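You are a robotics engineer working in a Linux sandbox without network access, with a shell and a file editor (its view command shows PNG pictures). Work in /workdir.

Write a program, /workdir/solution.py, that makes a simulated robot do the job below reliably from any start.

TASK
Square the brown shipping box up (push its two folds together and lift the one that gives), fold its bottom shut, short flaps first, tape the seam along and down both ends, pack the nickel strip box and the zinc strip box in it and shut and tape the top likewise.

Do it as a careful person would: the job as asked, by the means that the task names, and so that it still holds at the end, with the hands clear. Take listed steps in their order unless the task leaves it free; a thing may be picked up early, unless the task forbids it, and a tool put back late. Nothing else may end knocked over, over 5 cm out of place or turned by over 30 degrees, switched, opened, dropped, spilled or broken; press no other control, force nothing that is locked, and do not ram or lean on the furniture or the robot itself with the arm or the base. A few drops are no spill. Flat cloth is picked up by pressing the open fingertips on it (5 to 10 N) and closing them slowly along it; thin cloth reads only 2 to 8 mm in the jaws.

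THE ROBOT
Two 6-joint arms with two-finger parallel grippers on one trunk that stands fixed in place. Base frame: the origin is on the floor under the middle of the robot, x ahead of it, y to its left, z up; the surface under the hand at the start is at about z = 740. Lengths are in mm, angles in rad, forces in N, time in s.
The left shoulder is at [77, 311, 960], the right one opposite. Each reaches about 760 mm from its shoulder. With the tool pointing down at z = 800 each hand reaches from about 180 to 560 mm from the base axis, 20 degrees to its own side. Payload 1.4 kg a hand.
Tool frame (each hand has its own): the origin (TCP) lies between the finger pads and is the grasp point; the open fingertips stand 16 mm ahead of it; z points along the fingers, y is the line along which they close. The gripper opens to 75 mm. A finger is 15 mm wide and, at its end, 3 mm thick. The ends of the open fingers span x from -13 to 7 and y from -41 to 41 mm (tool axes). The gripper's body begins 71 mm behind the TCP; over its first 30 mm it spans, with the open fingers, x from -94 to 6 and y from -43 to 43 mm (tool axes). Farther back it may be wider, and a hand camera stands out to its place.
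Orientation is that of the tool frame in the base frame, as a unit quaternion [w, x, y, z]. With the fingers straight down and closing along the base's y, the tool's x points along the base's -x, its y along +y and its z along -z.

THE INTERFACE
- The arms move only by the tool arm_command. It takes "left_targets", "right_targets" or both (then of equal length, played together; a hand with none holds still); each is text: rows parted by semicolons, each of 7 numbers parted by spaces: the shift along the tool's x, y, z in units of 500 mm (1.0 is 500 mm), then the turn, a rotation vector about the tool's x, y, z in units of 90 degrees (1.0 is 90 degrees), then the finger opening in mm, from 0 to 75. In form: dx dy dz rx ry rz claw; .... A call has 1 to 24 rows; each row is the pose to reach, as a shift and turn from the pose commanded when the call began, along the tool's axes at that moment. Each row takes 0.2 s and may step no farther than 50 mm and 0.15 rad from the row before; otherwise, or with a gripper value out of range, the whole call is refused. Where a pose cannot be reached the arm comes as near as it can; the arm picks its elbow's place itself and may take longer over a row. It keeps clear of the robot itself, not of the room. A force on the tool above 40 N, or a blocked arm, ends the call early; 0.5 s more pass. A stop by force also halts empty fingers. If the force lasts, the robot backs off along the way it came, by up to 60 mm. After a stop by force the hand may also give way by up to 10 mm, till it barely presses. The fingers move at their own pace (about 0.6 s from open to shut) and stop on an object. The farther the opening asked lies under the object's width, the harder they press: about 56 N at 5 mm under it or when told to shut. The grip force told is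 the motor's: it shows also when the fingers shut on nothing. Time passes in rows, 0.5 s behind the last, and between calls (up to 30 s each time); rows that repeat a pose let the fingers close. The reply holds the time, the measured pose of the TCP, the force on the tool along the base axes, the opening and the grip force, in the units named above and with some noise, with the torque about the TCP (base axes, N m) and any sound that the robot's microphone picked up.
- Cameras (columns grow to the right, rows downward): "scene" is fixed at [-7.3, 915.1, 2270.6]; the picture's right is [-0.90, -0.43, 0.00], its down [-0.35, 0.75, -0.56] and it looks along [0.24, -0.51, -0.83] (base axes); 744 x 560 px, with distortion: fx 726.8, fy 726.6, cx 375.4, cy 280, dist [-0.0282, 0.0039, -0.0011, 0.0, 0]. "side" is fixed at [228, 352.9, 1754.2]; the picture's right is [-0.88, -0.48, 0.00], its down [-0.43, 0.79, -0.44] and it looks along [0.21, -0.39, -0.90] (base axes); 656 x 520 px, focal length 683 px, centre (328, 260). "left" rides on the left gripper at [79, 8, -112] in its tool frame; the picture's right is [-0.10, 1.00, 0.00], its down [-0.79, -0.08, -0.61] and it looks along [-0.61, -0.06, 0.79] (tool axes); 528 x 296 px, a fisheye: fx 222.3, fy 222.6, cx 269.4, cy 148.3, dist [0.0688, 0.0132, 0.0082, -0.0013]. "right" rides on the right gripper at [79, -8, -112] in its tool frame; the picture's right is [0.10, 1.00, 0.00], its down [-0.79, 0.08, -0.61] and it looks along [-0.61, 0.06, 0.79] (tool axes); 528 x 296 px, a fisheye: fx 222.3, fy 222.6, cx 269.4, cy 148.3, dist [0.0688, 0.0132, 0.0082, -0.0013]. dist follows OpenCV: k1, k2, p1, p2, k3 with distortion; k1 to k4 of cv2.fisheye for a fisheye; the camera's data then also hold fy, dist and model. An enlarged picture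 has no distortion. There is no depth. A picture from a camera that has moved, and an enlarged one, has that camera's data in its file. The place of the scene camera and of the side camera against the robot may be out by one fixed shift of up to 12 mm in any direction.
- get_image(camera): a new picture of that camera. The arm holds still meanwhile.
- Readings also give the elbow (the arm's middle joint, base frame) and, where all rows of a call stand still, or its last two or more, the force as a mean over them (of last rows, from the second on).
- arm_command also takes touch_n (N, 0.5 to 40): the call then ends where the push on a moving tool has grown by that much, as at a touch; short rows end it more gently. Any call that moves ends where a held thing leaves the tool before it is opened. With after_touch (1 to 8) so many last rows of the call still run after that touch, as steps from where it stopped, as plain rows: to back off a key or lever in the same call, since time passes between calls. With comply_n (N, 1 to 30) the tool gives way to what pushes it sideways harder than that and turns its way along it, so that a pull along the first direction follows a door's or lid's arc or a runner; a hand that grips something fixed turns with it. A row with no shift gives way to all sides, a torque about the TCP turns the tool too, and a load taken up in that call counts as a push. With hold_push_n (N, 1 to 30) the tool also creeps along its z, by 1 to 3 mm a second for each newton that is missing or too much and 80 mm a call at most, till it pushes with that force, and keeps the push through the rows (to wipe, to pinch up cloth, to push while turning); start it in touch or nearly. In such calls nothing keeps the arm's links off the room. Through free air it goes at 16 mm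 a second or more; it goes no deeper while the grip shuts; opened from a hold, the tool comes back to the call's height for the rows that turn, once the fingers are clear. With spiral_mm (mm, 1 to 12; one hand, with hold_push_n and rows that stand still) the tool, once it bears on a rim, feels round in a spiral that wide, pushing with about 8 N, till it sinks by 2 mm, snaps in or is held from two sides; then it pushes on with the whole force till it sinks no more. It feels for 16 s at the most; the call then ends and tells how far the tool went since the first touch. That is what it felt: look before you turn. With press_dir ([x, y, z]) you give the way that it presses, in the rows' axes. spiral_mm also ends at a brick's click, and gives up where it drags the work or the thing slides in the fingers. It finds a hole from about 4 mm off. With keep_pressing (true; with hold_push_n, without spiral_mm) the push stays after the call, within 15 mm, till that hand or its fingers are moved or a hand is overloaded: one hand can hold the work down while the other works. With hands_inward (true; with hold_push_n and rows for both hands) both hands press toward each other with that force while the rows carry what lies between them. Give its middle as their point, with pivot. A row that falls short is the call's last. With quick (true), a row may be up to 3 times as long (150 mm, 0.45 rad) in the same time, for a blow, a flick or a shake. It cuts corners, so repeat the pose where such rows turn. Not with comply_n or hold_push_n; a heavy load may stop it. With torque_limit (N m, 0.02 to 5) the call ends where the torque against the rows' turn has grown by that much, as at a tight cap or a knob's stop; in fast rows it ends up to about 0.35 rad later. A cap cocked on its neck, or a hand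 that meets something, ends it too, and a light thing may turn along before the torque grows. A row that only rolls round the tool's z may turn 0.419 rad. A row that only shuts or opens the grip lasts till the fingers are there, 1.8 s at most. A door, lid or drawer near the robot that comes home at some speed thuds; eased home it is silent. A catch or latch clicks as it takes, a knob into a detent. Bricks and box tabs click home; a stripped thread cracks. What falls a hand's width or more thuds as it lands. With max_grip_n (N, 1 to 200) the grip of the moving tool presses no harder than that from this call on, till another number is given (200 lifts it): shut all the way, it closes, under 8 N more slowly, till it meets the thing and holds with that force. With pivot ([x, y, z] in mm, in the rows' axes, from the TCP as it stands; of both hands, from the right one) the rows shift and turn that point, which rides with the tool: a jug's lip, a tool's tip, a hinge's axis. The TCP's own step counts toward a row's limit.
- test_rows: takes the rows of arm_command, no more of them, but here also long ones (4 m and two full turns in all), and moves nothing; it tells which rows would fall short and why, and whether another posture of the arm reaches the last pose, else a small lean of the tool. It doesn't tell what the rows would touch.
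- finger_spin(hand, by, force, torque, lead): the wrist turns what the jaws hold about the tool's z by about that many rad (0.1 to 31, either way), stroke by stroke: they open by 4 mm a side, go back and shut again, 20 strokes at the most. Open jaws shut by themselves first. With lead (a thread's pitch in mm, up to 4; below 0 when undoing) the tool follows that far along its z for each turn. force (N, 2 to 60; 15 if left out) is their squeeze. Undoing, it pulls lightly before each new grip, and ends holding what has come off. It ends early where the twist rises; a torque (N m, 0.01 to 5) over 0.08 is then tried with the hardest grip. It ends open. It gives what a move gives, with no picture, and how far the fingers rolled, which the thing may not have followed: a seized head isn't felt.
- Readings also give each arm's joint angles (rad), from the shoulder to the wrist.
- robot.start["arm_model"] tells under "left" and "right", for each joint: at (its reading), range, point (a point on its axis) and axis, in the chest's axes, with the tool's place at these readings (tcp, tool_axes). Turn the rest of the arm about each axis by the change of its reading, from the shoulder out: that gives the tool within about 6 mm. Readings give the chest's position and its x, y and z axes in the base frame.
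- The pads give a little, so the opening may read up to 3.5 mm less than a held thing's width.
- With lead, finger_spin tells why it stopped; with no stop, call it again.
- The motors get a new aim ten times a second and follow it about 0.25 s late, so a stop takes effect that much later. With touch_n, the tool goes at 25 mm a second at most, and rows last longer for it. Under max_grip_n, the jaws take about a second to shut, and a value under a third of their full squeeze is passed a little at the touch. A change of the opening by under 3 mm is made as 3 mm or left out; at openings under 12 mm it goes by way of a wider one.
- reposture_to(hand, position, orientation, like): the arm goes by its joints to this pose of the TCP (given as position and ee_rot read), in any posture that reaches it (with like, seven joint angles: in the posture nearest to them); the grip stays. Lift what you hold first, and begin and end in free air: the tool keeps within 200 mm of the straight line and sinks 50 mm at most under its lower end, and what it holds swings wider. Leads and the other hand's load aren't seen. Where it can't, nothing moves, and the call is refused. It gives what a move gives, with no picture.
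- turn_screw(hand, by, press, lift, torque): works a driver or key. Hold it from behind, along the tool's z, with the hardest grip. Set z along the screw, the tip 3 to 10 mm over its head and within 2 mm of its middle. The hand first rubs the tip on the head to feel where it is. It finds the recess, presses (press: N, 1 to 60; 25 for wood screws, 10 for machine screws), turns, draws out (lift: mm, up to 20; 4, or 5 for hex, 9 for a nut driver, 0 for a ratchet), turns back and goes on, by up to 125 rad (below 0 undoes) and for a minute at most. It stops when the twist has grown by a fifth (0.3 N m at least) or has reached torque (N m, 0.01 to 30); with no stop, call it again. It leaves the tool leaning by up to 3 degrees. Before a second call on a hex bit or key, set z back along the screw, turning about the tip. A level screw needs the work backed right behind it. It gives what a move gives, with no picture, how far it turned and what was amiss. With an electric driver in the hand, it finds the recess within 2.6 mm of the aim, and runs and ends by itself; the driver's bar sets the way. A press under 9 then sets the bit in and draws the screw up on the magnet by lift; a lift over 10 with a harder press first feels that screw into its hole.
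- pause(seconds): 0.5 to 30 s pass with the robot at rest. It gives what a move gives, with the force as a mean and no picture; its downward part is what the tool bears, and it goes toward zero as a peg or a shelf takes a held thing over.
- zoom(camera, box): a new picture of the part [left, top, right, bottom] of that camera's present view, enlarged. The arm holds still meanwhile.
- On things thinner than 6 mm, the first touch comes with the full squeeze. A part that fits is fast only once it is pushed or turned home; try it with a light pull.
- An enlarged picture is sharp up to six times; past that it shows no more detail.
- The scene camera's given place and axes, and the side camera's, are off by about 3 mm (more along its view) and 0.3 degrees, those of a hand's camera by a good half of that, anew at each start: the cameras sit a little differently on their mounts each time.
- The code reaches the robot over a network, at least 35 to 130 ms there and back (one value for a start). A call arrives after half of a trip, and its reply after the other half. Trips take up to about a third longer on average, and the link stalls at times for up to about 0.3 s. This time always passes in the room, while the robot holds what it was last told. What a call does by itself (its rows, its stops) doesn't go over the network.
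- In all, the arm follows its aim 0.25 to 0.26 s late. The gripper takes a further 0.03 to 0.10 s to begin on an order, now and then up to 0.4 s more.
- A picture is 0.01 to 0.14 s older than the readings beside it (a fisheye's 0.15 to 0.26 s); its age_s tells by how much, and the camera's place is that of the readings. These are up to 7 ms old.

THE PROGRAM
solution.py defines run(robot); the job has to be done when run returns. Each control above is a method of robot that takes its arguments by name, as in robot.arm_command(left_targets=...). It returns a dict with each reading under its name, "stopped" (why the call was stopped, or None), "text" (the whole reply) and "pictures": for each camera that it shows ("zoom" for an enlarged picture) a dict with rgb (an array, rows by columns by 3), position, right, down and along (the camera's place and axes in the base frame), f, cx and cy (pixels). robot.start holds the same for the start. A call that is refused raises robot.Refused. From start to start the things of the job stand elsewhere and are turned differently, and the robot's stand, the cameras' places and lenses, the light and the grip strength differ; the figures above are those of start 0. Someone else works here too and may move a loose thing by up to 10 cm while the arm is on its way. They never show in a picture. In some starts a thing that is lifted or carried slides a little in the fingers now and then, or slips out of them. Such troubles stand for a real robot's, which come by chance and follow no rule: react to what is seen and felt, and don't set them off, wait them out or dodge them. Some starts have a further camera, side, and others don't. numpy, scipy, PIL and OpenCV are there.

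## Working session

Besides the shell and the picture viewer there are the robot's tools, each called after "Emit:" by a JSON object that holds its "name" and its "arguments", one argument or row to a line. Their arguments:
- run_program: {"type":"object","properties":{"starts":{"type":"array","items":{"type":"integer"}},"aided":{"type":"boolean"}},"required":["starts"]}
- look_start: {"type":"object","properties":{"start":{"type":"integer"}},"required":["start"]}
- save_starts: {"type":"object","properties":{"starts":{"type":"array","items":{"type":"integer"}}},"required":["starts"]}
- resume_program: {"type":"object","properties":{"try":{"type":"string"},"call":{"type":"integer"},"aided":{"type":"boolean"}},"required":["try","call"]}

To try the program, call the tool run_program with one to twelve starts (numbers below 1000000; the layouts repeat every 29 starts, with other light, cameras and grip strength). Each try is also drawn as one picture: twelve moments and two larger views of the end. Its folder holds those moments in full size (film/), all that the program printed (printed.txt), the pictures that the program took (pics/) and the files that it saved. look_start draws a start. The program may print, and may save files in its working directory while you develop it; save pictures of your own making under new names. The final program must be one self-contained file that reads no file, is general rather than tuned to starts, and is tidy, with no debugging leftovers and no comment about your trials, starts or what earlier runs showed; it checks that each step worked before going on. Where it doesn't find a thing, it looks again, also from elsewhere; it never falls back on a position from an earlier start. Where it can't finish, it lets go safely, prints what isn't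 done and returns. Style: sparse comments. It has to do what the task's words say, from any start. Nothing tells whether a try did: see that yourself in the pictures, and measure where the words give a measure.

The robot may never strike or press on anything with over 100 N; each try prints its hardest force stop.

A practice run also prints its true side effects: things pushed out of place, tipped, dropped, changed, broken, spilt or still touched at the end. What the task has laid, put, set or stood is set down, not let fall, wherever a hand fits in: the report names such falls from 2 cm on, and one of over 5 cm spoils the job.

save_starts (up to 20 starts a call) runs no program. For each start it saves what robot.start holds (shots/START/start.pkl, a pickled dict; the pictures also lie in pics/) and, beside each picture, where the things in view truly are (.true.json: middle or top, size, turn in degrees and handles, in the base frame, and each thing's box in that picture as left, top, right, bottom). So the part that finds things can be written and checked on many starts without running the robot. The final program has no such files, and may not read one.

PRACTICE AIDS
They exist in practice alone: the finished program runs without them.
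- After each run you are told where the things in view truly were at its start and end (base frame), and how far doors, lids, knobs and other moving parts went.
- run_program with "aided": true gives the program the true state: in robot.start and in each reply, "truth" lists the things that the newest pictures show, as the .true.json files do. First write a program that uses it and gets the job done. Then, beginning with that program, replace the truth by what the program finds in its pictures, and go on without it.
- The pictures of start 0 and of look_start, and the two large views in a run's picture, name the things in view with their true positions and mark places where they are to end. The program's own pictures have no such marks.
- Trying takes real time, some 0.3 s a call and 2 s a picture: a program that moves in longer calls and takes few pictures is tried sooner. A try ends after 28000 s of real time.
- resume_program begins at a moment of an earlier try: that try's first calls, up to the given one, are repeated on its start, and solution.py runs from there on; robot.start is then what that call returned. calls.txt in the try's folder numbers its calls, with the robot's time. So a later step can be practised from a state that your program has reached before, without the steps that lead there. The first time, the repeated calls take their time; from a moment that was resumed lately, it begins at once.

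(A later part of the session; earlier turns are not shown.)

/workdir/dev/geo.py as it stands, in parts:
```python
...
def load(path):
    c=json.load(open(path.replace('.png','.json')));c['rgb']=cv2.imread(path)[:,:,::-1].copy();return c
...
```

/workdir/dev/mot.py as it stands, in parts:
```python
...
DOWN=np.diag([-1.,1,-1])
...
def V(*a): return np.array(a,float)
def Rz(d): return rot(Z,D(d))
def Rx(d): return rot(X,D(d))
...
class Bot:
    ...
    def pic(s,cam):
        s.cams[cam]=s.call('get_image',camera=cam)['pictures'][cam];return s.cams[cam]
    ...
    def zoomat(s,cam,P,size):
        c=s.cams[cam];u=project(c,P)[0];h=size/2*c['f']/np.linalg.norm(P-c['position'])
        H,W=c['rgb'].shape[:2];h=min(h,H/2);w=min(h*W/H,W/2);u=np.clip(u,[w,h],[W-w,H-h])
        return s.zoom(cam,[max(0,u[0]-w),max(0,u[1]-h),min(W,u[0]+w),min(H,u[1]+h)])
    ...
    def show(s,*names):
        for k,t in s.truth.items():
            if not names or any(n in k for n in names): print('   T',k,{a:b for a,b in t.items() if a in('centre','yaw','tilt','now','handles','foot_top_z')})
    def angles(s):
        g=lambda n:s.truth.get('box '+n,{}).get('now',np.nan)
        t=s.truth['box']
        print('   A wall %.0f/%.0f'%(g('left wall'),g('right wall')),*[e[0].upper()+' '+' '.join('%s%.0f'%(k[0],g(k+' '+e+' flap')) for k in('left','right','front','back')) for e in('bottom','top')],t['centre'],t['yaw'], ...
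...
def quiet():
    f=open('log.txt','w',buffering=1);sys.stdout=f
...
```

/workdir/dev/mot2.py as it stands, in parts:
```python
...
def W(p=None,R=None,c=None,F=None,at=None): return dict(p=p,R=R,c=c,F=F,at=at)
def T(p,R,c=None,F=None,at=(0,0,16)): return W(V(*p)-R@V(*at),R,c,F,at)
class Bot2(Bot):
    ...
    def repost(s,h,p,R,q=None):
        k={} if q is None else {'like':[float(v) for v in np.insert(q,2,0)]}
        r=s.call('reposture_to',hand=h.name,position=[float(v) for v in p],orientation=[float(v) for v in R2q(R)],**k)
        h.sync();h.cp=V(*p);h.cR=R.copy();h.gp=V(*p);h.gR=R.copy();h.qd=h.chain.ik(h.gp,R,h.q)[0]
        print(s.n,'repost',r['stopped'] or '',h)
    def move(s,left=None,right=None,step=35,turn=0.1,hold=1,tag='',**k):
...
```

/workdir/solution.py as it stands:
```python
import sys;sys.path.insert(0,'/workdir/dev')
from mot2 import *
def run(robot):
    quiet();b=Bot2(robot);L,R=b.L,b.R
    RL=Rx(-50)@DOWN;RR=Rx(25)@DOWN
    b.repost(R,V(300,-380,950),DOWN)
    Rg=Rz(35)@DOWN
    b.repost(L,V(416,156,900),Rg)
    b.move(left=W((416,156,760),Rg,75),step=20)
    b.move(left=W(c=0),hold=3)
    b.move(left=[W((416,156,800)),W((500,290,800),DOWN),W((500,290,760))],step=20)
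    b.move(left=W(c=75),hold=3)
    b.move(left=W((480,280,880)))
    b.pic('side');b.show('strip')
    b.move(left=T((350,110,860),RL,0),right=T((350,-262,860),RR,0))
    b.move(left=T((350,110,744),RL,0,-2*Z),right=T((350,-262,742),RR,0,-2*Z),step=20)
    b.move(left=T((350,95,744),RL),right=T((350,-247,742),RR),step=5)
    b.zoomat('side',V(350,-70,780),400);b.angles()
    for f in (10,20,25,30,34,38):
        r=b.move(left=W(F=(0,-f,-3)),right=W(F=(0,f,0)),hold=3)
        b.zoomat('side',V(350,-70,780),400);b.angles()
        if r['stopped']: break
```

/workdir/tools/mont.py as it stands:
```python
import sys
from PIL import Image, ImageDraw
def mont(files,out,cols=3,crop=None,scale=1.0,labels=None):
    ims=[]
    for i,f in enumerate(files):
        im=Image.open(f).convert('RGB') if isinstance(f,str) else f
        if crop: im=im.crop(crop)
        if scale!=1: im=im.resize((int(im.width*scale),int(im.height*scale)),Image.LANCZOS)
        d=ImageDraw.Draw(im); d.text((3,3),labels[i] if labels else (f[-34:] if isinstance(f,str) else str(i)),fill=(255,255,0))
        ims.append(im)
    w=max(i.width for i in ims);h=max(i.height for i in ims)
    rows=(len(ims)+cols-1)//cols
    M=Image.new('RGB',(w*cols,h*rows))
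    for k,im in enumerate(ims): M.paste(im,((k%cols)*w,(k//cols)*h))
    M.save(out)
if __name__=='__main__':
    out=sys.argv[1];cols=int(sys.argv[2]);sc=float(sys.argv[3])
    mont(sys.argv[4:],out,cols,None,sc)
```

View /workdir/start0/pics/000_side.png

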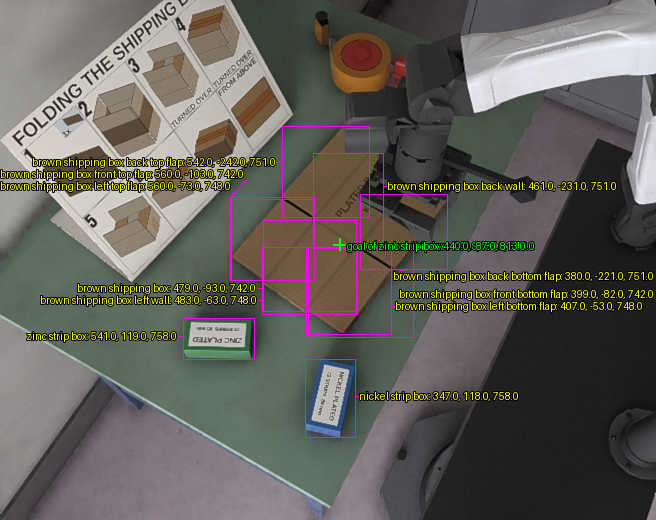

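```bash
cd /workdir && python3 -c "
import json
for t in json.load(open('shots/12/pics/000_side.true.json')): print(t)
" ; ls runs; cat runs/012_start12/printed.txt | tail -30; ls runs/012_start12; cat runs/012_start12/log.txt
```

```text
time_s
things
003_start6
004_start12
005_start4
006_start12
007_start26
008_start21
009_start12
010_start26
011_start12
012_start12
calls.txt
film
film.png
log.txt
pics
printed.txt
solution.py
1 repost  r p(300,-379,949) e(-0,1,-1) eR(-0,1,-3) f(4,-1,2) gap75 q(-16,7,105,70,91,-13)
2 repost  l p(400,163,899) e(-16,7,-1) eR(1,3,-3) f(-3,2,-1) gap75 q(17,32,83,69,90,48)
3  l p(411,158,759) e(-5,2,-1) eR(0,1,-0) f(2,-0,2) gap75 q(17,45,95,41,90,51)  
4  l p(412,157,759) e(-4,1,-1) eR(-0,1,-0) f(0,1,4) gap52 q(17,45,95,41,90,51)  
5  l p(492,292,760) e(-8,2,0) eR(0,2,1) f(2,0,4) gap52 q(1,60,65,56,90,1)  
6  l p(496,292,759) e(-4,2,-1) eR(0,1,0) f(0,-0,2) gap75 q(1,60,65,55,90,1)  
7  l p(483,281,878) e(3,1,-2) eR(-0,-0,0) f(0,1,-1) gap75 q(2,48,61,72,90,3)  
   T nickel strip box {'centre': [296.0, 288.0, 758.0], 'yaw': -137.0, 'tilt': 0, 'foot_top_z': [740.0, 776.0]}
   T zinc strip box {'centre': [495.0, 291.0, 758.0], 'yaw': -179.0, 'tilt': 0, 'foot_top_z': [740.0, 776.0]}
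9  l p(346,126,864) e(-4,3,-6) eR(1,1,0) f(4,2,-1) gap0 q(8,24,118,30,41,13) r p(349,-269,874) e(-1,0,-1) eR(-0,0,-0) f(-0,-1,2) gap0 q(-7,21,109,54,65,-7)  
10  l p(341,125,752) e(-9,3,-3) eR(1,2,0) f(-2,0,3) gap0 q(8,43,122,7,41,13) r p(345,-268,754) e(-5,1,-3) eR(0,1,-0) f(0,-0,5) gap0 q(-7,37,118,30,65,-7)  
11  l p(345,118,751) e(-5,11,-3) eR(1,2,2) f(0,8,10) gap0 q(10,43,122,5,42,17) r p(347,-262,755) e(-3,-8,-1) eR(-1,0,-0) f(4,-5,3) gap0 q(-5,36,118,29,66,-5)  
   A wall 2/nan B l0 rnan f0 b0 T l0 rnan f0 b0 [350.0, -5.0, 742.0] -90.0 0
13  l p(344,111,752) e(-6,4,-3) eR(1,2,1) f(-0,12,6) gap0 q(11,43,122,3,42,17) r p(346,-245,758) e(-4,9,1) eR(2,0,0) f(2,-10,-1) gap0 q(-3,36,118,28,63,-4)  
   A wall 2/nan B l0 rnan f0 b0 T l0 rnan f0 b0 [348.0, -1.0, 742.0] -89.0 0
15  l p(344,110,752) e(-6,2,-2) eR(0,2,0) f(-0,20,7) gap0 q(11,43,122,3,41,17) r p(345,-243,758) e(-5,11,2) eR(2,1,0) f(3,-19,-1) gap0 q(-3,36,118,28,63,-4)  
   A wall 2/nan B l0 rnan f0 b0 T l0 rnan f0 b0 [348.0, -1.0, 742.0] -89.0 0
17  l p(343,109,753) e(-7,2,-1) eR(0,2,0) f(-0,26,7) gap0 q(11,43,122,3,41,17) r p(345,-241,758) e(-5,13,2) eR(2,1,0) f(3,-23,-1) gap0 q(-3,36,119,28,63,-4)  
   A wall 2/nan B l0 rnan f0 b0 T l0 rnan f0 b0 [348.0, -1.0, 742.0] -89.0 0
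19  l p(343,108,753) e(-7,1,-1) eR(-0,2,0) f(0,30,7) gap0 q(11,43,122,3,41,17) r p(345,-240,759) e(-5,14,2) eR(3,1,0) f(3,-28,-1) gap0 q(-3,36,119,28,62,-4)  
   A wall 2/nan B l0 rnan f0 b0 T l0 rnan f0 b0 [348.0, -1.0, 742.0] -89.0 0
21  l p(345,111,751) e(-5,3,-3) eR(1,2,1) f(0,33,6) gap0 q(11,43,122,3,42,17) r p(346,-247,757) e(-4,6,1) eR(1,0,0) f(1,-31,-1) gap0 q(-4,36,119,28,64,-4) stopped in row 4 (right hand): the arm was blocked; the commanded pose is now the measured one 
   A wall 2/nan B l0 rnan f0 b0 T l0 rnan f0 b0 [348.0, -2.0, 742.0] -89.0 0
```

```bash
cd /workdir && python3 -c "
import json
for t in json.load(open('shots/12/pics/000_side.true.json'))['things']: print(t)
" ; cat runs/009_start12/solution.py; cat runs/009_start12/log.txt | cut -c1-250; ls view
```

```text
{'name': 'brown shipping box', 'centre': [350.0, -5.0, 742.0], 'size': [200.0, 91.0, 4.0], 'yaw': -90.0, 'tilt': 0, 'foot_top_z': [740.0, 743.0]}
{'name': 'nickel strip box', 'centre': [296.0, 288.0, 758.0], 'size': [100.0, 52.0, 36.0], 'yaw': -137.0, 'tilt': 0, 'foot_top_z': [740.0, 776.0], 'box': [188, 237, 239, 299]}
{'name': 'brown shipping box inside', 'top': [310.0, -5.0, 813.0], 'size': [188.0, 128.0], 'yaw': -90.0}
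{'name': 'zinc strip box', 'centre': [416.0, 156.0, 758.0], 'size': [100.0, 52.0, 36.0], 'yaw': -145.0, 'tilt': 0, 'foot_top_z': [740.0, 776.0], 'box': [276, 194, 321, 255]}
{'name': 'brown shipping box left bottom flap', 'centre': [273.0, 25.0, 748.0], 'handles': [[245.0, 3.0, 749.0]], 'moves': 'turns', 'axis': [0.0, -1.0, 0.03], 'pivot': [308.0, 25.0, 748.0], 'now': 0.0, 'shut_open': [90.0, 0.0], 'box': [308, 288, 386, 342]}
{'name': 'brown shipping box front bottom flap', 'centre': [269.0, -5.0, 742.0], 'handles': [[241.0, 27.0, 742.0]], 'moves': 'turns', 'axis': [0.0, 1.0, 0.0], 'pivot': [304.0, -5.0, 742.0], 'now': 0.0, 'shut_open': [90.0, 0.0], 'box': [308, 321, 409, 353]}
{'name': 'brown shipping box left wall', 'centre': [350.0, 25.0, 748.0], 'moves': 'turns', 'axis': [-1.0, 0.0, 0.0], 'pivot': [350.0, -45.0, 749.0], 'now': 2.0, 'shut_open': [90.0, 0.0], 'box': [315, 246, 386, 305]}
{'name': 'brown shipping box back bottom flap', 'centre': [269.0, -145.0, 751.0], 'handles': [[241.0, -177.0, 751.0]], 'moves': 'turns', 'axis': [0.0, -1.0, 0.0], 'pivot': [304.0, -145.0, 751.0], 'now': 0.0, 'shut_open': [90.0, 0.0], 'box': [388, 309, 469, 368]}
{'name': 'brown shipping box back wall', 'centre': [350.0, -145.0, 751.0], 'moves': 'turns', 'axis': [-1.0, 0.0, 0.0], 'pivot': [350.0, -245.0, 749.0], 'now': 178.0, 'shut_open': [90.0, 0.0], 'box': [392, 276, 505, 320]}
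{'name': 'brown shipping box left top flap', 'centre': [427.0, 25.0, 748.0], 'handles': [[455.0, 25.0, 748.0]], 'moves': 'turns', 'axis': [0.0, 1.0, -0.03], 'pivot': [392.0, 25.0, 748.0], 'now': 0.0, 'shut_open': [90.0, 0.0], 'box': [329, 211, 358, 252]}
{'name': 'brown shipping box front top flap', 'centre': [431.0, -5.0, 742.0], 'handles': [[459.0, -5.0, 742.0]], 'moves': 'turns', 'axis': [0.0, -1.0, 0.0], 'pivot': [396.0, -5.0, 742.0], 'now': 0.0, 'shut_open': [90.0, 0.0]}
{'name': 'brown shipping box back top flap', 'centre': [431.0, -145.0, 751.0], 'handles': [[459.0, -145.0, 751.0]], 'moves': 'turns', 'axis': [0.0, 1.0, 0.0], 'pivot': [396.0, -145.0, 751.0], 'now': 0.0, 'shut_open': [90.0, 0.0], 'box': [437, 233, 510, 286]}
{'name': 'red tape gun', 'centre': [389.0, -388.0, 769.0], 'size': [307.0, 125.0, 58.0], 'yaw': 5.0, 'tilt': 0, 'foot_top_z': [740.0, 798.0], 'handles': [[297.0, -413.0, 769.0]], 'box': [546, 228, 628, 394]}
{'name': 'box leaflet', 'centre': [714.0, -35.0, 873.0], 'size': [420.0, 193.0, 265.0], 'yaw': -90.0, 'tilt': 0, 'foot_top_z': [740.0, 1005.0], 'box': [316, 0, 586, 178]}
import sys;sys.path.insert(0,'/workdir/dev')
from mot import *
def run(robot):
    quiet();b=Bot(robot);L,R=b.L,b.R
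    RL=Rx(-50)@DOWN;RR=Rx(25)@DOWN
    b.repost(R,V(300,-380,950),DOWN)
    Rg=Rz(35)@DOWN
    b.repost(L,V(416,156,900),Rg)
    b.move(left=(V(416,156,755),Rg,75),step=20,hold=2)
    b.move(left=(None,None,0),hold=3)
    b.move(left=[(V(416,156,800),),(V(500,290,800),DOWN),(V(500,290,750),)],step=20,hold=2)
    b.move(left=(None,None,75),hold=3)
    b.move(left=(V(480,280,880),))
    b.pic('side');b.show('strip')
    b.move(left=tip((350,110,860),RL,0),right=tip((350,-268,860),RR,0))
    b.move(left=tip((350,110,725),RL,0),right=tip((350,-268,725),RR,0),step=20,hold=2)
    b.move(left=tip((350,88,725),RL,0),right=tip((350,-230,725),RR,0),step=8,hold=2)
    b.zoomat('side',V(350,-70,780),400);b.angles()
    for th in (10,20,45,70,90,110):
        b.move(right=[tip((350,-105-128*np.cos(D(t)),742+128*np.sin(D(t))),RR) for t in (th-10,th)],step=10,hold=1)
        b.zoomat('side',V(350,-70,780),400);b.angles()
    b.move(right=tip((350,-180,880),RR),step=10);b.angles()
    b.call('pause',seconds=3);b.angles()
    b.zoomat('side',V(350,-70,780),400);b.angles()
1 repost None r p(299,-379,949) dp(-1,1,-1) dR(-0,2,-2) f(4,-1,2) gap75 q(-16,7,105,70,91,-13)
2 repost None l p(400,163,898) dp(-16,7,-2) dR(1,3,-4) f(-3,2,-1) gap75 q(17,32,83,69,90,48)
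3  l p(420,155,765) dp(4,-1,10) dR(-0,-0,-0) f(0,0,2) gap75 q(17,44,94,41,90,51)  
4  l p(419,156,764) dp(3,0,9) dR(-0,-0,-0) f(2,-1,5) gap52 q(17,44,94,41,90,51)  
5  l p(494,287,766) dp(-6,-3,16) dR(0,1,1) f(-4,-1,3) gap52 q(1,59,65,57,90,2)  
6  l p(494,286,766) dp(-6,-4,16) dR(0,1,0) f(-0,-0,-0) gap75 q(2,59,65,57,90,2)  
7  l p(484,284,864) dp(4,4,-16) dR(0,0,0) f(-1,0,-2) gap75 q(2,49,61,70,90,2)  
   T nickel strip box {'centre': [296.0, 288.0, 758.0], 'yaw': -137.0, 'tilt': 0, 'foot_top_z': [740.0, 776.0]}
   T zinc strip box {'centre': [492.0, 286.0, 758.0], 'yaw': -179.0, 'tilt': 0, 'foot_top_z': [740.0, 776.0]}
9  l p(343,132,856) dp(-7,10,-15) dR(3,3,-0) f(4,2,-2) gap0 q(8,25,117,32,43,11) r p(350,-282,882) dp(-0,-7,7) dR(-2,-0,1) f(-0,0,1) gap0 q(-8,20,107,56,67,-10)  
10  l p(351,126,751) dp(1,4,16) dR(-1,1,1) f(-1,6,9) gap0 q(8,44,121,5,39,13) r p(353,-279,753) dp(3,-4,14) dR(-1,-0,0) f(0,-3,8) gap0 q(-8,37,116,30,66,-9)  
11  l p(359,108,754) dp(9,8,19) dR(-3,0,2) f(-1,11,10) gap0 q(10,45,121,0,38,18) r p(354,-276,755) dp(4,-39,15) dR(-7,1,-1) f(2,-14,15) gap0 q(-5,36,116,30,72,-4) stopped in row 7 (left hand): the force on the tool passed its limit at 40 N (th {'stop
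   A wall 2/nan B l0 rnan f0 b0 T l0 rnan f0 b0 [350.0, -12.0, 742.0] -90.0 0
13  r p(355,-249,765) dp(5,-11,-13) dR(-3,-1,1) f(2,-4,-3) gap0 q(-2,34,117,29,68,-3)  {'stops so far': '1, the hardest at 40 N'}
   A wall 2/nan B l0 rnan f0 b0 T l0 rnan f0 b0 [350.0, -5.0, 744.0] -89.0 1
15  r p(353,-246,786) dp(3,-14,-15) dR(-3,-1,1) f(2,-6,-2) gap0 q(-1,30,117,33,68,-2)  {'stops so far': '1, the hardest at 40 N'}
   A wall 2/nan B l0 rnan f0 b0 T l0 rnan f0 b0 [350.0, -4.0, 750.0] -90.0 5
17  r p(347,-233,827) dp(-3,-31,-20) dR(-7,0,0) f(-0,-9,-1) gap0 q(3,23,115,41,72,2)  {'stops so far': '1, the hardest at 40 N'}
   A wall 2/nan B l0 rnan f0 b0 T l0 rnan f0 b0 [348.0, 1.0, 762.0] -91.0 12
19  r p(343,-215,854) dp(-7,-59,-23) dR(-14,1,-0) f(-0,-16,1) gap0 q(9,20,112,48,79,10)  {'stops so far': '1, the hardest at 40 N'}
   A wall 2/2 B l0 r0 f0 b0 T l0 rnan f0 b0 [348.0, 9.0, 770.0] -92.0 16
21  r p(328,-200,862) dp(-22,-89,-22) dR(-21,4,0) f(-3,-22,4) gap0 q(15,20,109,53,85,15)  {'stops so far': '1, the hardest at 40 N'}
   A wall 2/2 B l0 r0 f0 b0 T l0 rnan f0 b0 [344.0, 16.0, 772.0] -95.0 18
23  r p(314,-186,863) dp(-36,-118,-14) dR(-27,6,-0) f(-7,-29,8) gap0 q(21,22,108,57,89,22)  {'stops so far': '1, the hardest at 40 N'}
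   A wall 2/2 B l0 r0 f0 b0 T l0 rnan f0 b0 [343.0, 25.0, 773.0] -99.0 18
25  r p(342,-204,884) dp(-8,-18,-11) dR(-6,3,-1) f(3,-5,2) gap0 q(7,18,108,54,71,8)  {'stops so far': '1, the hardest at 40 N'}
   A wall 2/2 B l0 r0 f0 b0 T l0 rnan f0 b0 [351.0, 18.0, 778.0] -93.0 22
   A wall 2/2 B l0 r0 f0 b0 T l0 rnan f0 b0 [351.0, 17.0, 778.0] -93.0 22
   A wall 2/2 B l0 r0 f0 b0 T l0 r0 f0 b0 [351.0, 17.0, 778.0] -93.0 22
a.png
b.png
```

```bash
cd /workdir && cat > solution.py <<'EOF'
import sys;sys.path.insert(0,'/workdir/dev')
from mot2 import *
def run(robot):
    quiet();b=Bot2(robot);L,R=b.L,b.R
    b.repost(R,V(300,-380,950),DOWN)
    Rg=Rz(35)@DOWN
    b.repost(L,V(416,156,900),Rg)
    b.move(left=W((416,156,760),Rg,75),step=20)
    b.move(left=W(c=0),hold=3)
    b.move(left=[W((416,156,800)),W((500,290,800),DOWN),W((500,290,760))],step=20)
    b.move(left=W(c=75),hold=3)
    b.move(left=W((480,280,880)))
    b.pic('side');b.show('strip')
    for tl,tr,who in ((-45,35,'R'),(-30,35,'R'),(-45,25,'L')):
        RL=Rx(tl)@DOWN;RR=Rx(tr)@DOWN
        c=b.truth['box']['centre'];x=c[0];y=c[1]
        print('VARIANT',tl,tr,who)
        b.move(left=T((x,y+115,800),RL,0,0*Z),right=T((x,y-257,800),RR,0,0*Z))
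        b.move(left=T((x,y+115,743),RL,0,-2*Z),right=T((x,y-257,742),RR,0,-1*Z),step=20)
        b.move(left=T((x,y+101,743),RL),right=T((x,y-243,742),RR),step=5)
        b.move(left=W(F=(0,-28,-2)),right=W(F=(0,28,0)),hold=2)
        b.zoomat('side',V(350,-70,780),400);b.angles()
        for dz in (10,20,35,50):
            if who=='R': r=b.move(right=T((x,y-243+dz*.2,742+dz),RR,F=(0,28,0)),step=5,hold=2)
            else: r=b.move(left=T((x,y+101-dz*.2,742+dz),RL,F=(0,-28,0)),step=5,hold=2)
            b.zoomat('side',V(350,-70,780),400);b.angles();print(L,R)
            if r['stopped']: break
        b.move(left=T((x,y+101,744),RL),right=T((x,y-243,744),RR),step=5)
        b.move(left=W(F=0*Z),right=W(F=0*Z))
        b.move(left=T((x,y+120,750),RL),right=T((x,y-262,750),RR),step=10)
        b.move(left=T((x,y+120,800),RL),right=T((x,y-262,800),RR),step=20)
        b.zoomat('side',V(350,-70,780),400);b.angles()
EOF
cat tools/pr.sh tools/zs.sh
```

```text
#!/bin/bash
d=${RUN:-$(ls -d /workdir/runs/*/ | sort -V | tail -1)}; echo $d; f=$d/log.txt; [ -f $f ] || f=$d/printed.txt; cut -c1-${2:-200} $f | tail -${1:-200}
#!/bin/bash
# montage of the last run's pictures: cols scale [pattern] [skip]
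cd /workdir; d=${RUN:-$(ls -d runs/*/ | sort -V | tail -1)}; python3 tools/mont.py view/b.png ${1:-4} ${2:-0.62} $(ls $d/pics/*_${3:-zoom}.png | sort -V | tail -n +${4:-1} | head -${5:-24})
```

Emit:
{"name": "run_program", "arguments": {
  "starts": [12],
  "aided": true
}}

```text
start 12: the program ran to its end; ended at 88 s after 62 calls; force stops 2, the hardest at 40 N; side effects: none; picture: runs/013_start12/film.png
truly, at the start (base frame, mm): brown shipping box middle [350.0, -5.0, 742.0], turned -90.0 degrees; nickel strip box middle [296.0, 288.0, 758.0], turned -137.0 degrees; brown shipping box inside top [310.0, -5.0, 813.0], turned -90.0 degrees; zinc strip box middle [416.0, 156.0, 758.0], turned -145.0 degrees; brown shipping box left bottom flap middle [273.0, 25.0, 748.0], turned to 0.0 degrees (shut 90.0, open 0.0); brown shipping box front bottom flap middle [269.0, -5.0, 742.0], turned to 0.0 degrees (shut 90.0, open 0.0); brown shipping box left wall middle [350.0, 25.0, 748.0], turned to 2.0 degrees (shut 90.0, open 0.0); brown shipping box back bottom flap middle [269.0, -145.0, 751.0], turned to 0.0 degrees (shut 90.0, open 0.0); brown shipping box back wall middle [350.0, -145.0, 751.0], turned to 178.0 degrees (shut 90.0, open 0.0); brown shipping box left top flap middle [427.0, 25.0, 748.0], turned to 0.0 degrees (shut 90.0, open 0.0); brown shipping box front top flap middle [431.0, -5.0, 742.0], turned to 0.0 degrees (shut 90.0, open 0.0); brown shipping box back top flap middle [431.0, -145.0, 751.0], turned to 0.0 degrees (shut 90.0, open 0.0); red tape gun middle [389.0, -388.0, 769.0], turned 5.0 degrees; box leaflet middle [714.0, -35.0, 873.0], turned -90.0 degrees
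truly, at the end (base frame, mm): brown shipping box middle [333.0, -49.0, 742.0], turned -94.0 degrees; nickel strip box middle [296.0, 288.0, 758.0], turned -137.0 degrees; brown shipping box inside top [293.0, -47.0, 813.0], turned -94.0 degrees; zinc strip box middle [496.0, 291.0, 758.0], turned -179.0 degrees; brown shipping box left wall middle [337.0, 17.0, 805.0], turned to 59.6 degrees (shut 90.0, open 0.0); brown shipping box right wall middle [324.0, -186.0, 803.0], turned to 59.6 degrees (shut 90.0, open 0.0); brown shipping box right top flap middle [401.0, -191.0, 803.0], turned to 0.8 degrees (shut 90.0, open 0.0); brown shipping box left bottom flap middle [260.0, 22.0, 805.0], turned to 0.0 degrees (shut 90.0, open 0.0); brown shipping box left top flap middle [415.0, 12.0, 805.0], turned to 0.0 degrees (shut 90.0, open 0.0); red tape gun middle [398.0, -377.0, 769.0], turned 3.0 degrees; brown shipping box right bottom flap middle [246.0, -181.0, 803.0], turned to 0.1 degrees (shut 90.0, open 0.0); brown shipping box back wall middle [328.0, -120.0, 866.0], turned to 120.4 degrees (shut 90.0, open 0.0); brown shipping box back top flap middle [409.0, -125.0, 866.0], turned to 0.0 degrees (shut 90.0, open 0.0); brown shipping box front bottom flap middle [252.0, -44.0, 742.0], turned to 0.9 degrees (shut 90.0, open 0.0); brown shipping box back bottom flap middle [247.0, -114.0, 866.0], turned to 0.0 degrees (shut 90.0, open 0.0); brown shipping box front top flap middle [414.0, -55.0, 742.0], turned to 1.1 degrees (shut 90.0, open 0.0)
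truly, parts that move: brown shipping box left bottom flap turns from 90 (shut) to 0 (open) degrees: 0 at the start, 0 to 0 on the way, 0 at the end; brown shipping box front bottom flap turns from 90 (shut) to 0 (open) degrees: 0 at the start, 0 to 1.1 on the way, 0.9 at the end; brown shipping box left wall turns from 90 (shut) to 0 (open) degrees: 2 at the start, 2 to 111 on the way, 59.6 at the end; brown shipping box back bottom flap turns from 90 (shut) to 0 (open) degrees: 0 at the start, 0 to 0 on the way, 0 at the end; brown shipping box back wall turns from 90 (shut) to 0 (open) degrees: 178 at the start, 69 to 178 on the way, 120.4 at the end; brown shipping box left top flap turns from 90 (shut) to 0 (open) degrees: 0 at the start, 0 to 0 on the way, 0 at the end; brown shipping box front top flap turns from 90 (shut) to 0 (open) degrees: 0 at the start, 0 to 1.1 on the way, 1.1 at the end; brown shipping box back top flap turns from 90 (shut) to 0 (open) degrees: 0 at the start, 0 to 0 on the way, 0 at the end
```

```bash
cd /workdir && tools/pr.sh 100 230 | tail -n +9
```

```text
   T nickel strip box {'centre': [296.0, 288.0, 758.0], 'yaw': -137.0, 'tilt': 0, 'foot_top_z': [740.0, 776.0]}
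   T zinc strip box {'centre': [496.0, 291.0, 758.0], 'yaw': -179.0, 'tilt': 0, 'foot_top_z': [740.0, 776.0]}
VARIANT -45 35 R
9  l p(345,125,806) e(-5,4,-5) eR(1,1,-0) f(1,1,0) gap0 q(10,31,121,19,47,14) r p(345,-271,812) e(-5,-0,-1) eR(-0,1,-0) f(-4,0,2) gap0 q(-11,32,113,44,56,-14)  
10  l p(340,125,752) e(-10,3,-2) eR(1,3,0) f(-1,5,6) gap0 q(10,41,121,10,46,14) r p(348,-268,760) e(-2,3,5) eR(1,-0,0) f(-0,0,7) gap0 q(-11,40,114,34,55,-14)  
11  l p(342,121,752) e(-8,14,-2) eR(1,4,2) f(-0,9,10) gap0 q(11,41,122,9,47,18) r p(355,-260,759) e(5,-3,4) eR(0,-2,-0) f(2,-3,4) gap0 q(-10,39,115,30,55,-12)  
12  l p(346,112,755) e(-4,4,1) eR(-1,2,1) f(-0,-0,-0) gap0 q(12,41,121,7,45,18) r p(356,-256,760) e(6,2,4) eR(1,-2,0) f(-0,-0,1) gap0 q(-9,39,116,30,54,-11) stopped in row 4 (left hand): the force on the tool passed its limit at 4
   A wall 2/nan B l0 rnan f0 b0 T l0 rnan f0 b0 [346.0, -5.0, 742.0] -89.0 0
14  r p(346,-228,780) e(-4,28,15) eR(8,2,-1) f(-0,-21,-1) gap0 q(-7,39,115,35,48,-8)  
   A wall 10/nan B l0 rnan f0 b0 T l0 rnan f0 b0 [343.0, 16.0, 742.0] -90.0 0
l p(344,128,756) e(-2,16,1) eR(1,2,2) f(-0,14,10) gap0 q(9,41,121,10,46,17) r p(346,-228,780) e(-4,28,15) eR(8,2,-1) f(-0,-21,-1) gap0 q(-7,39,115,35,48,-8)
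16  r p(346,-222,801) e(-4,31,26) eR(9,3,-2) f(0,-23,3) gap0 q(-7,36,115,37,46,-7)  
   A wall 19/nan B l0 r0 f0 b0 T l0 rnan f0 b0 [343.0, 17.0, 742.0] -90.0 0
l p(344,129,756) e(-2,17,1) eR(2,2,2) f(0,15,10) gap0 q(9,41,121,10,46,17) r p(346,-222,801) e(-4,31,26) eR(9,3,-2) f(0,-23,3) gap0 q(-7,36,115,37,46,-7)
18  r p(344,-175,866) e(-6,75,75) eR(26,7,-4) f(0,-14,8) gap0 q(-4,32,114,44,29,-3)  
   A wall 56/56 B l0 r0 f0 b0 T l0 r-0 f0 b0 [343.0, 19.0, 742.0] -90.0 0
l p(345,131,753) e(-1,19,-2) eR(3,2,2) f(-0,13,8) gap0 q(9,41,121,10,48,17) r p(344,-175,866) e(-6,75,75) eR(26,7,-4) f(0,-14,8) gap0 q(-4,32,114,44,29,-3)
20  r p(342,-166,874) e(-8,81,68) eR(27,7,-3) f(2,-6,3) gap0 q(-2,31,114,44,28,-2)  
   A wall 60/60 B l0 r0 f0 b0 T l0 r-0 f0 b0 [342.0, 19.0, 742.0] -91.0 0
l p(345,131,753) e(-1,19,-2) eR(3,2,2) f(0,11,8) gap0 q(9,41,121,10,48,17) r p(342,-166,874) e(-8,81,68) eR(27,7,-3) f(2,-6,3) gap0 q(-2,31,114,44,28,-2)
22  l p(348,129,753) e(-2,21,-2) eR(4,2,2) f(0,-0,1) gap0 q(10,40,121,10,49,17) r p(327,-171,836) e(-23,86,79) eR(28,10,-5) f(-1,-1,-3) gap0 q(-4,38,117,40,27,-4) stopped in row 10 (left hand): the force on the tool passed its lim
23  l p(348,129,753) e(0,0,0) eR(0,0,0) f(1,-1,1) gap0 q(10,40,121,10,49,17) r p(329,-170,840) e(2,1,4) eR(0,-0,-0) f(1,-1,-4) gap0 q(-4,37,117,40,27,-3)  
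24  l p(351,125,760) e(1,-1,-1) eR(0,0,-0) f(-0,-1,-3) gap0 q(10,40,121,10,46,14) r p(359,-274,776) e(9,2,12) eR(2,-1,-1) f(-3,2,2) gap0 q(-12,38,112,37,54,-14)  
25  l p(350,126,811) e(0,-1,-1) eR(-0,0,-0) f(-1,-2,-2) gap0 q(10,31,120,20,46,13) r p(358,-276,823) e(8,0,10) eR(2,-1,-1) f(-0,2,-2) gap0 q(-13,31,110,46,54,-14)  
   A wall 24/24 B l0 r0 f1 b0 T l0 r-0 f0 b0 [346.0, 12.0, 742.0] -90.0 0
VARIANT -30 35 R
27  l p(346,134,814) e(-0,-2,-0) eR(-1,1,-0) f(-0,-0,-3) gap0 q(14,28,117,28,60,16) r p(351,-253,823) e(5,1,10) eR(2,-0,-1) f(4,-2,-1) gap0 q(-9,29,114,43,54,-10)  
28  l p(330,140,755) e(-16,5,-2) eR(1,4,0) f(-1,2,7) gap0 q(14,36,121,19,61,16) r p(352,-250,766) e(6,4,11) eR(2,-1,-1) f(0,-2,2) gap0 q(-9,38,116,31,53,-10)  
29  l p(339,128,755) e(-7,6,-2) eR(1,2,0) f(-4,2,4) gap0 q(16,37,119,17,62,18) r p(352,-238,765) e(6,2,10) eR(2,-1,-1) f(3,-2,-2) gap0 q(-6,38,117,29,53,-7)  
30  l p(344,48,797) e(-2,-73,40) eR(-19,0,-5) f(-3,8,-0) gap0 q(21,37,117,8,44,24) r p(336,-164,817) e(-10,77,62) eR(24,5,-2) f(2,-7,-1) gap0 q(-1,37,118,31,31,-1)  
   A wall 40/40 B l0 r0 f1 b0 T l0 r1 f1 b0 [342.0, -70.0, 818.0] -91.0 15
32  r p(330,-157,830) e(-16,81,64) eR(26,8,-2) f(2,-2,-3) gap0 q(-1,36,119,34,29,-1)  
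   A wall 34/34 B l0 r0 f1 b0 T l0 r1 f1 b0 [341.0, -71.0, 827.0] -92.0 18
l p(346,40,803) e(-0,-81,46) eR(-21,-0,-6) f(-2,2,-0) gap0 q(22,37,117,6,42,25) r p(330,-157,830) e(-16,81,64) eR(26,8,-2) f(2,-2,-3) gap0 q(-1,36,119,34,29,-1)
34  r p(329,-156,840) e(-17,80,65) eR(26,8,-2) f(2,-1,-3) gap0 q(-0,34,118,36,29,-0)  
   A wall 31/31 B l0 r0 f1 b0 T l0 r1 f1 b0 [332.0, -74.0, 824.0] -91.0 34
l p(346,39,804) e(-0,-82,47) eR(-22,-0,-6) f(-2,2,0) gap0 q(22,37,117,6,41,25) r p(329,-156,840) e(-17,80,65) eR(26,8,-2) f(2,-1,-3) gap0 q(-0,34,118,36,29,-0)
36  r p(331,-154,855) e(-15,79,65) eR(26,8,-2) f(-0,-1,-3) gap0 q(0,32,118,38,29,0)  
   A wall 27/27 B l0 r0 f1 b0 T l0 r1 f1 b0 [325.0, -57.0, 796.0] -93.0 33
l p(346,38,805) e(-0,-83,49) eR(-22,-0,-6) f(-2,1,-0) gap0 q(22,37,117,6,41,25) r p(331,-154,855) e(-15,79,65) eR(26,8,-2) f(-0,-1,-3) gap0 q(0,32,118,38,29,0)
38  r p(337,-151,871) e(-9,79,65) eR(26,6,-1) f(-0,-1,-3) gap0 q(1,30,116,40,29,1)  
   A wall 25/25 B l0 r0 f1 b0 T l0 r1 f1 b0 [328.0, -30.0, 790.0] -90.0 29
l p(346,38,806) e(-0,-83,49) eR(-22,-0,-6) f(-2,1,0) gap0 q(22,37,117,6,41,25) r p(337,-151,871) e(-9,79,65) eR(26,6,-1) f(-0,-1,-3) gap0 q(1,30,116,40,29,1)
40  l p(347,37,806) e(1,-84,48) eR(-22,-1,-6) f(-2,2,-2) gap0 q(22,37,117,6,41,25) r p(333,-158,825) e(-13,82,68) eR(26,7,-2) f(0,0,2) gap0 q(-1,37,118,32,29,-1)  
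41  l p(357,110,762) e(11,-10,4) eR(-1,-1,0) f(1,-1,-1) gap0 q(17,37,117,15,60,20) r p(346,-232,769) e(0,8,12) eR(3,0,-1) f(-2,1,1) gap0 q(-6,37,118,29,52,-7)  
42  l p(341,141,760) e(-5,1,-4) eR(-0,1,0) f(3,-1,-2) gap0 q(13,36,120,18,60,15) r p(356,-256,777) e(10,3,14) eR(2,-1,-1) f(-2,1,-1) gap0 q(-10,37,115,34,53,-11)  
43  l p(346,140,814) e(0,-0,0) eR(-0,0,0) f(-1,-1,-2) gap0 q(13,27,118,28,60,15) r p(355,-259,825) e(9,0,12) eR(2,-1,-1) f(-0,1,-2) gap0 q(-10,29,113,43,53,-11)  
   A wall 24/24 B l0 r0 f1 b0 T l0 r1 f1 b0 [331.0, -17.0, 742.0] -87.0 0
VARIANT -45 25 L
45  l p(324,112,809) e(-7,3,-3) eR(1,2,-0) f(1,0,2) gap0 q(13,28,126,15,47,18) r p(337,-279,823) e(6,2,9) eR(2,-0,-1) f(4,-1,-1) gap0 q(-10,24,117,42,63,-10)  
46  l p(318,112,753) e(-14,3,-1) eR(1,4,0) f(0,3,5) gap0 q(13,39,127,5,46,18) r p(334,-279,765) e(3,2,8) eR(1,-1,-1) f(1,-0,1) gap0 q(-10,33,121,30,64,-9)  
47  l p(321,107,752) e(-10,12,-2) eR(1,4,1) f(-2,10,12) gap0 q(14,39,126,4,47,21) r p(337,-262,766) e(6,4,9) eR(1,-1,-1) f(3,-2,-2) gap0 q(-7,32,121,28,63,-7)  
48  l p(323,52,785) e(-8,-43,31) eR(-12,0,-5) f(-2,7,0) gap0 q(19,39,125,-5,35,25) r p(327,-189,814) e(-4,78,57) eR(23,3,-2) f(1,-6,1) gap0 q(-3,31,122,31,42,-1)  
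   A wall 82/82 B l0 r0 f1 b0 T l0 r1 f1 b0 [326.0, -64.0, 768.0] -89.0 7
50  l p(325,44,806) e(-6,-49,43) eR(-15,-0,-6) f(-0,5,-3) gap0 q(20,37,125,-5,33,27)  
   A wall 96/96 B l0 r0 f1 b0 T l0 r1 f1 b0 [327.0, -70.0, 779.0] -89.0 13
l p(325,44,806) e(-6,-49,43) eR(-15,-0,-6) f(-0,5,-3) gap0 q(20,37,125,-5,33,27) r p(326,-188,814) e(-5,79,58) eR(24,3,-2) f(1,-6,0) gap0 q(-3,31,122,31,41,-1)
52  l p(326,42,817) e(-5,-50,43) eR(-15,-1,-6) f(0,4,-3) gap0 q(20,35,125,-5,33,27)  
   A wall 100/100 B l0 r0 f1 b0 T l0 r1 f1 b0 [328.0, -71.0, 784.0] -89.0 16
l p(326,42,817) e(-5,-50,43) eR(-15,-1,-6) f(0,4,-3) gap0 q(20,35,125,-5,33,27) r p(326,-187,815) e(-5,80,58) eR(24,3,-2) f(1,-5,0) gap0 q(-2,31,123,31,41,-1)
54  l p(330,36,837) e(-1,-53,49) eR(-16,-2,-6) f(-1,5,-3) gap0 q(21,32,124,-3,33,28)  
   A wall 105/105 B l0 r0 f1 b0 T l0 r1 f1 b0 [332.0, -73.0, 795.0] -92.0 23
l p(330,36,837) e(-1,-53,49) eR(-16,-2,-6) f(-1,5,-3) gap0 q(21,32,124,-3,33,28) r p(325,-187,815) e(-6,80,58) eR(24,3,-2) f(1,-5,0) gap0 q(-2,31,123,31,41,-1)
56  l p(330,31,853) e(-2,-54,50) eR(-17,-2,-7) f(-0,4,-2) gap0 q(21,29,123,-0,33,29)  
   A wall 107/107 B l0 r0 f1 b0 T l0 r1 f1 b0 [331.0, -74.0, 803.0] -92.0 28
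l p(330,31,853) e(-2,-54,50) eR(-17,-2,-7) f(-0,4,-2) gap0 q(21,29,123,-0,33,29) r p(325,-186,815) e(-6,80,58) eR(24,3,-2) f(1,-4,-0) gap0 q(-2,31,123,31,41,-1)
58  l p(322,38,807) e(-9,-57,52) eR(-17,-0,-8) f(0,3,2) gap0 q(21,38,124,-7,31,26) r p(319,-181,821) e(-12,85,62) eR(26,6,-3) f(0,-2,-0) gap0 q(-2,31,123,33,39,-1)  
59  l p(332,90,761) e(1,-5,5) eR(-3,-0,-1) f(-1,-1,1) gap0 q(15,39,126,-1,44,21) r p(326,-255,776) e(-5,12,18) eR(3,2,-2) f(-2,1,0) gap0 q(-6,31,123,31,62,-5)  
60  l p(323,113,762) e(-8,-1,0) eR(-1,2,-0) f(2,-0,-3) gap0 q(12,38,127,5,45,17) r p(347,-284,782) e(16,2,18) eR(1,-3,-1) f(-2,1,-0) gap0 q(-10,30,119,32,63,-10)  
61  l p(334,111,817) e(4,-3,5) eR(-2,0,-1) f(-1,-2,-2) gap0 q(12,28,124,16,45,17) r p(340,-284,825) e(9,1,10) eR(2,-1,-1) f(-0,1,-3) gap0 q(-11,25,116,43,63,-10)  
   A wall 60/60 B l0 r0 f1 b0 T l0 r1 f1 b0 [333.0, -49.0, 742.0] -94.0 0
```

```bash
cd /workdir && for d in runs/00[3-8]* runs/010* runs/011*; do echo $d $(ls $d/pics/*.png | wc -l) $(ls $d/pics | grep png | tr '\n' ' ' | cut -c1-200); done; cat runs/010_start26/solution.py | head -40
```

```text
runs/003_start6 15 000_left.png 000_right.png 000_scene.png 000_side.png 001_zoom.png 002_zoom.png 003_zoom.png 004_zoom.png 005_zoom.png 006_zoom.png 007_zoom.png 008_zoom.png 009_zoom.png 010_zoom.png 011_zoom.png
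runs/004_start12 7 000_left.png 000_right.png 000_scene.png 000_side.png 003_right.png 004_zoom.png 006_right.png
runs/005_start4 14 000_left.png 000_right.png 000_scene.png 000_side.png 004_right.png 005_zoom.png 008_right.png 009_zoom.png 011_right.png 012_zoom.png 015_right.png 016_zoom.png 018_right.png 019_zoom.png
runs/006_start12 32 000_left.png 000_right.png 000_scene.png 000_side.png 003_side.png 004_scene.png 009_right.png 017_right.png 026_right.png 035_right.png 044_right.png 052_right.png 061_right.png 070_right.png 078_rig
runs/007_start26 12 000_left.png 000_right.png 000_scene.png 000_side.png 003_side.png 008_zoom.png 010_zoom.png 013_zoom.png 015_zoom.png 017_zoom.png 020_zoom.png 024_zoom.png
runs/008_start21 10 000_left.png 000_right.png 000_scene.png 000_side.png 005_zoom.png 007_zoom.png 011_zoom.png 013_zoom.png 019_zoom.png 021_zoom.png
runs/010_start26 13 000_left.png 000_right.png 000_scene.png 000_side.png 004_right.png 005_zoom.png 006_zoom.png 009_right.png 010_zoom.png 011_zoom.png 013_right.png 014_zoom.png 015_zoom.png
runs/011_start12 4 000_left.png 000_right.png 000_scene.png 000_side.png
import sys;sys.path.insert(0,'/workdir/dev')
from mot import *
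def run(robot):
    quiet();b=Bot(robot);L,R=b.L,b.R
    b.repost(L,V(250,400,950),DOWN)
    b.repost(R,V(300,-300,950),DOWN)
    for y in (-345,-175,-5):
        Rr=Ry(-25)@DOWN
        b.move(right=(V(330,y,810),Rr),hold=2)
        b.pic('right');b.zoomat('right',V(310,y,746),50);b.zoomat('right',V(245,y,746),50)
        for k in ('right wall','left wall','back wall','right bottom flap','left bottom flap','back bottom flap','front bottom flap'): print(b.truth.get('box '+k))
```

```bash
cd /workdir && python3 tools/mont.py view/b.png 3 1.0 runs/005_start4/pics/*_zoom.png runs/004_start12/pics/004_zoom.png && python3 tools/mont.py view/a.png 4 0.62 runs/003_start6/pics/*_zoom.png
```

```text
(no output)
```

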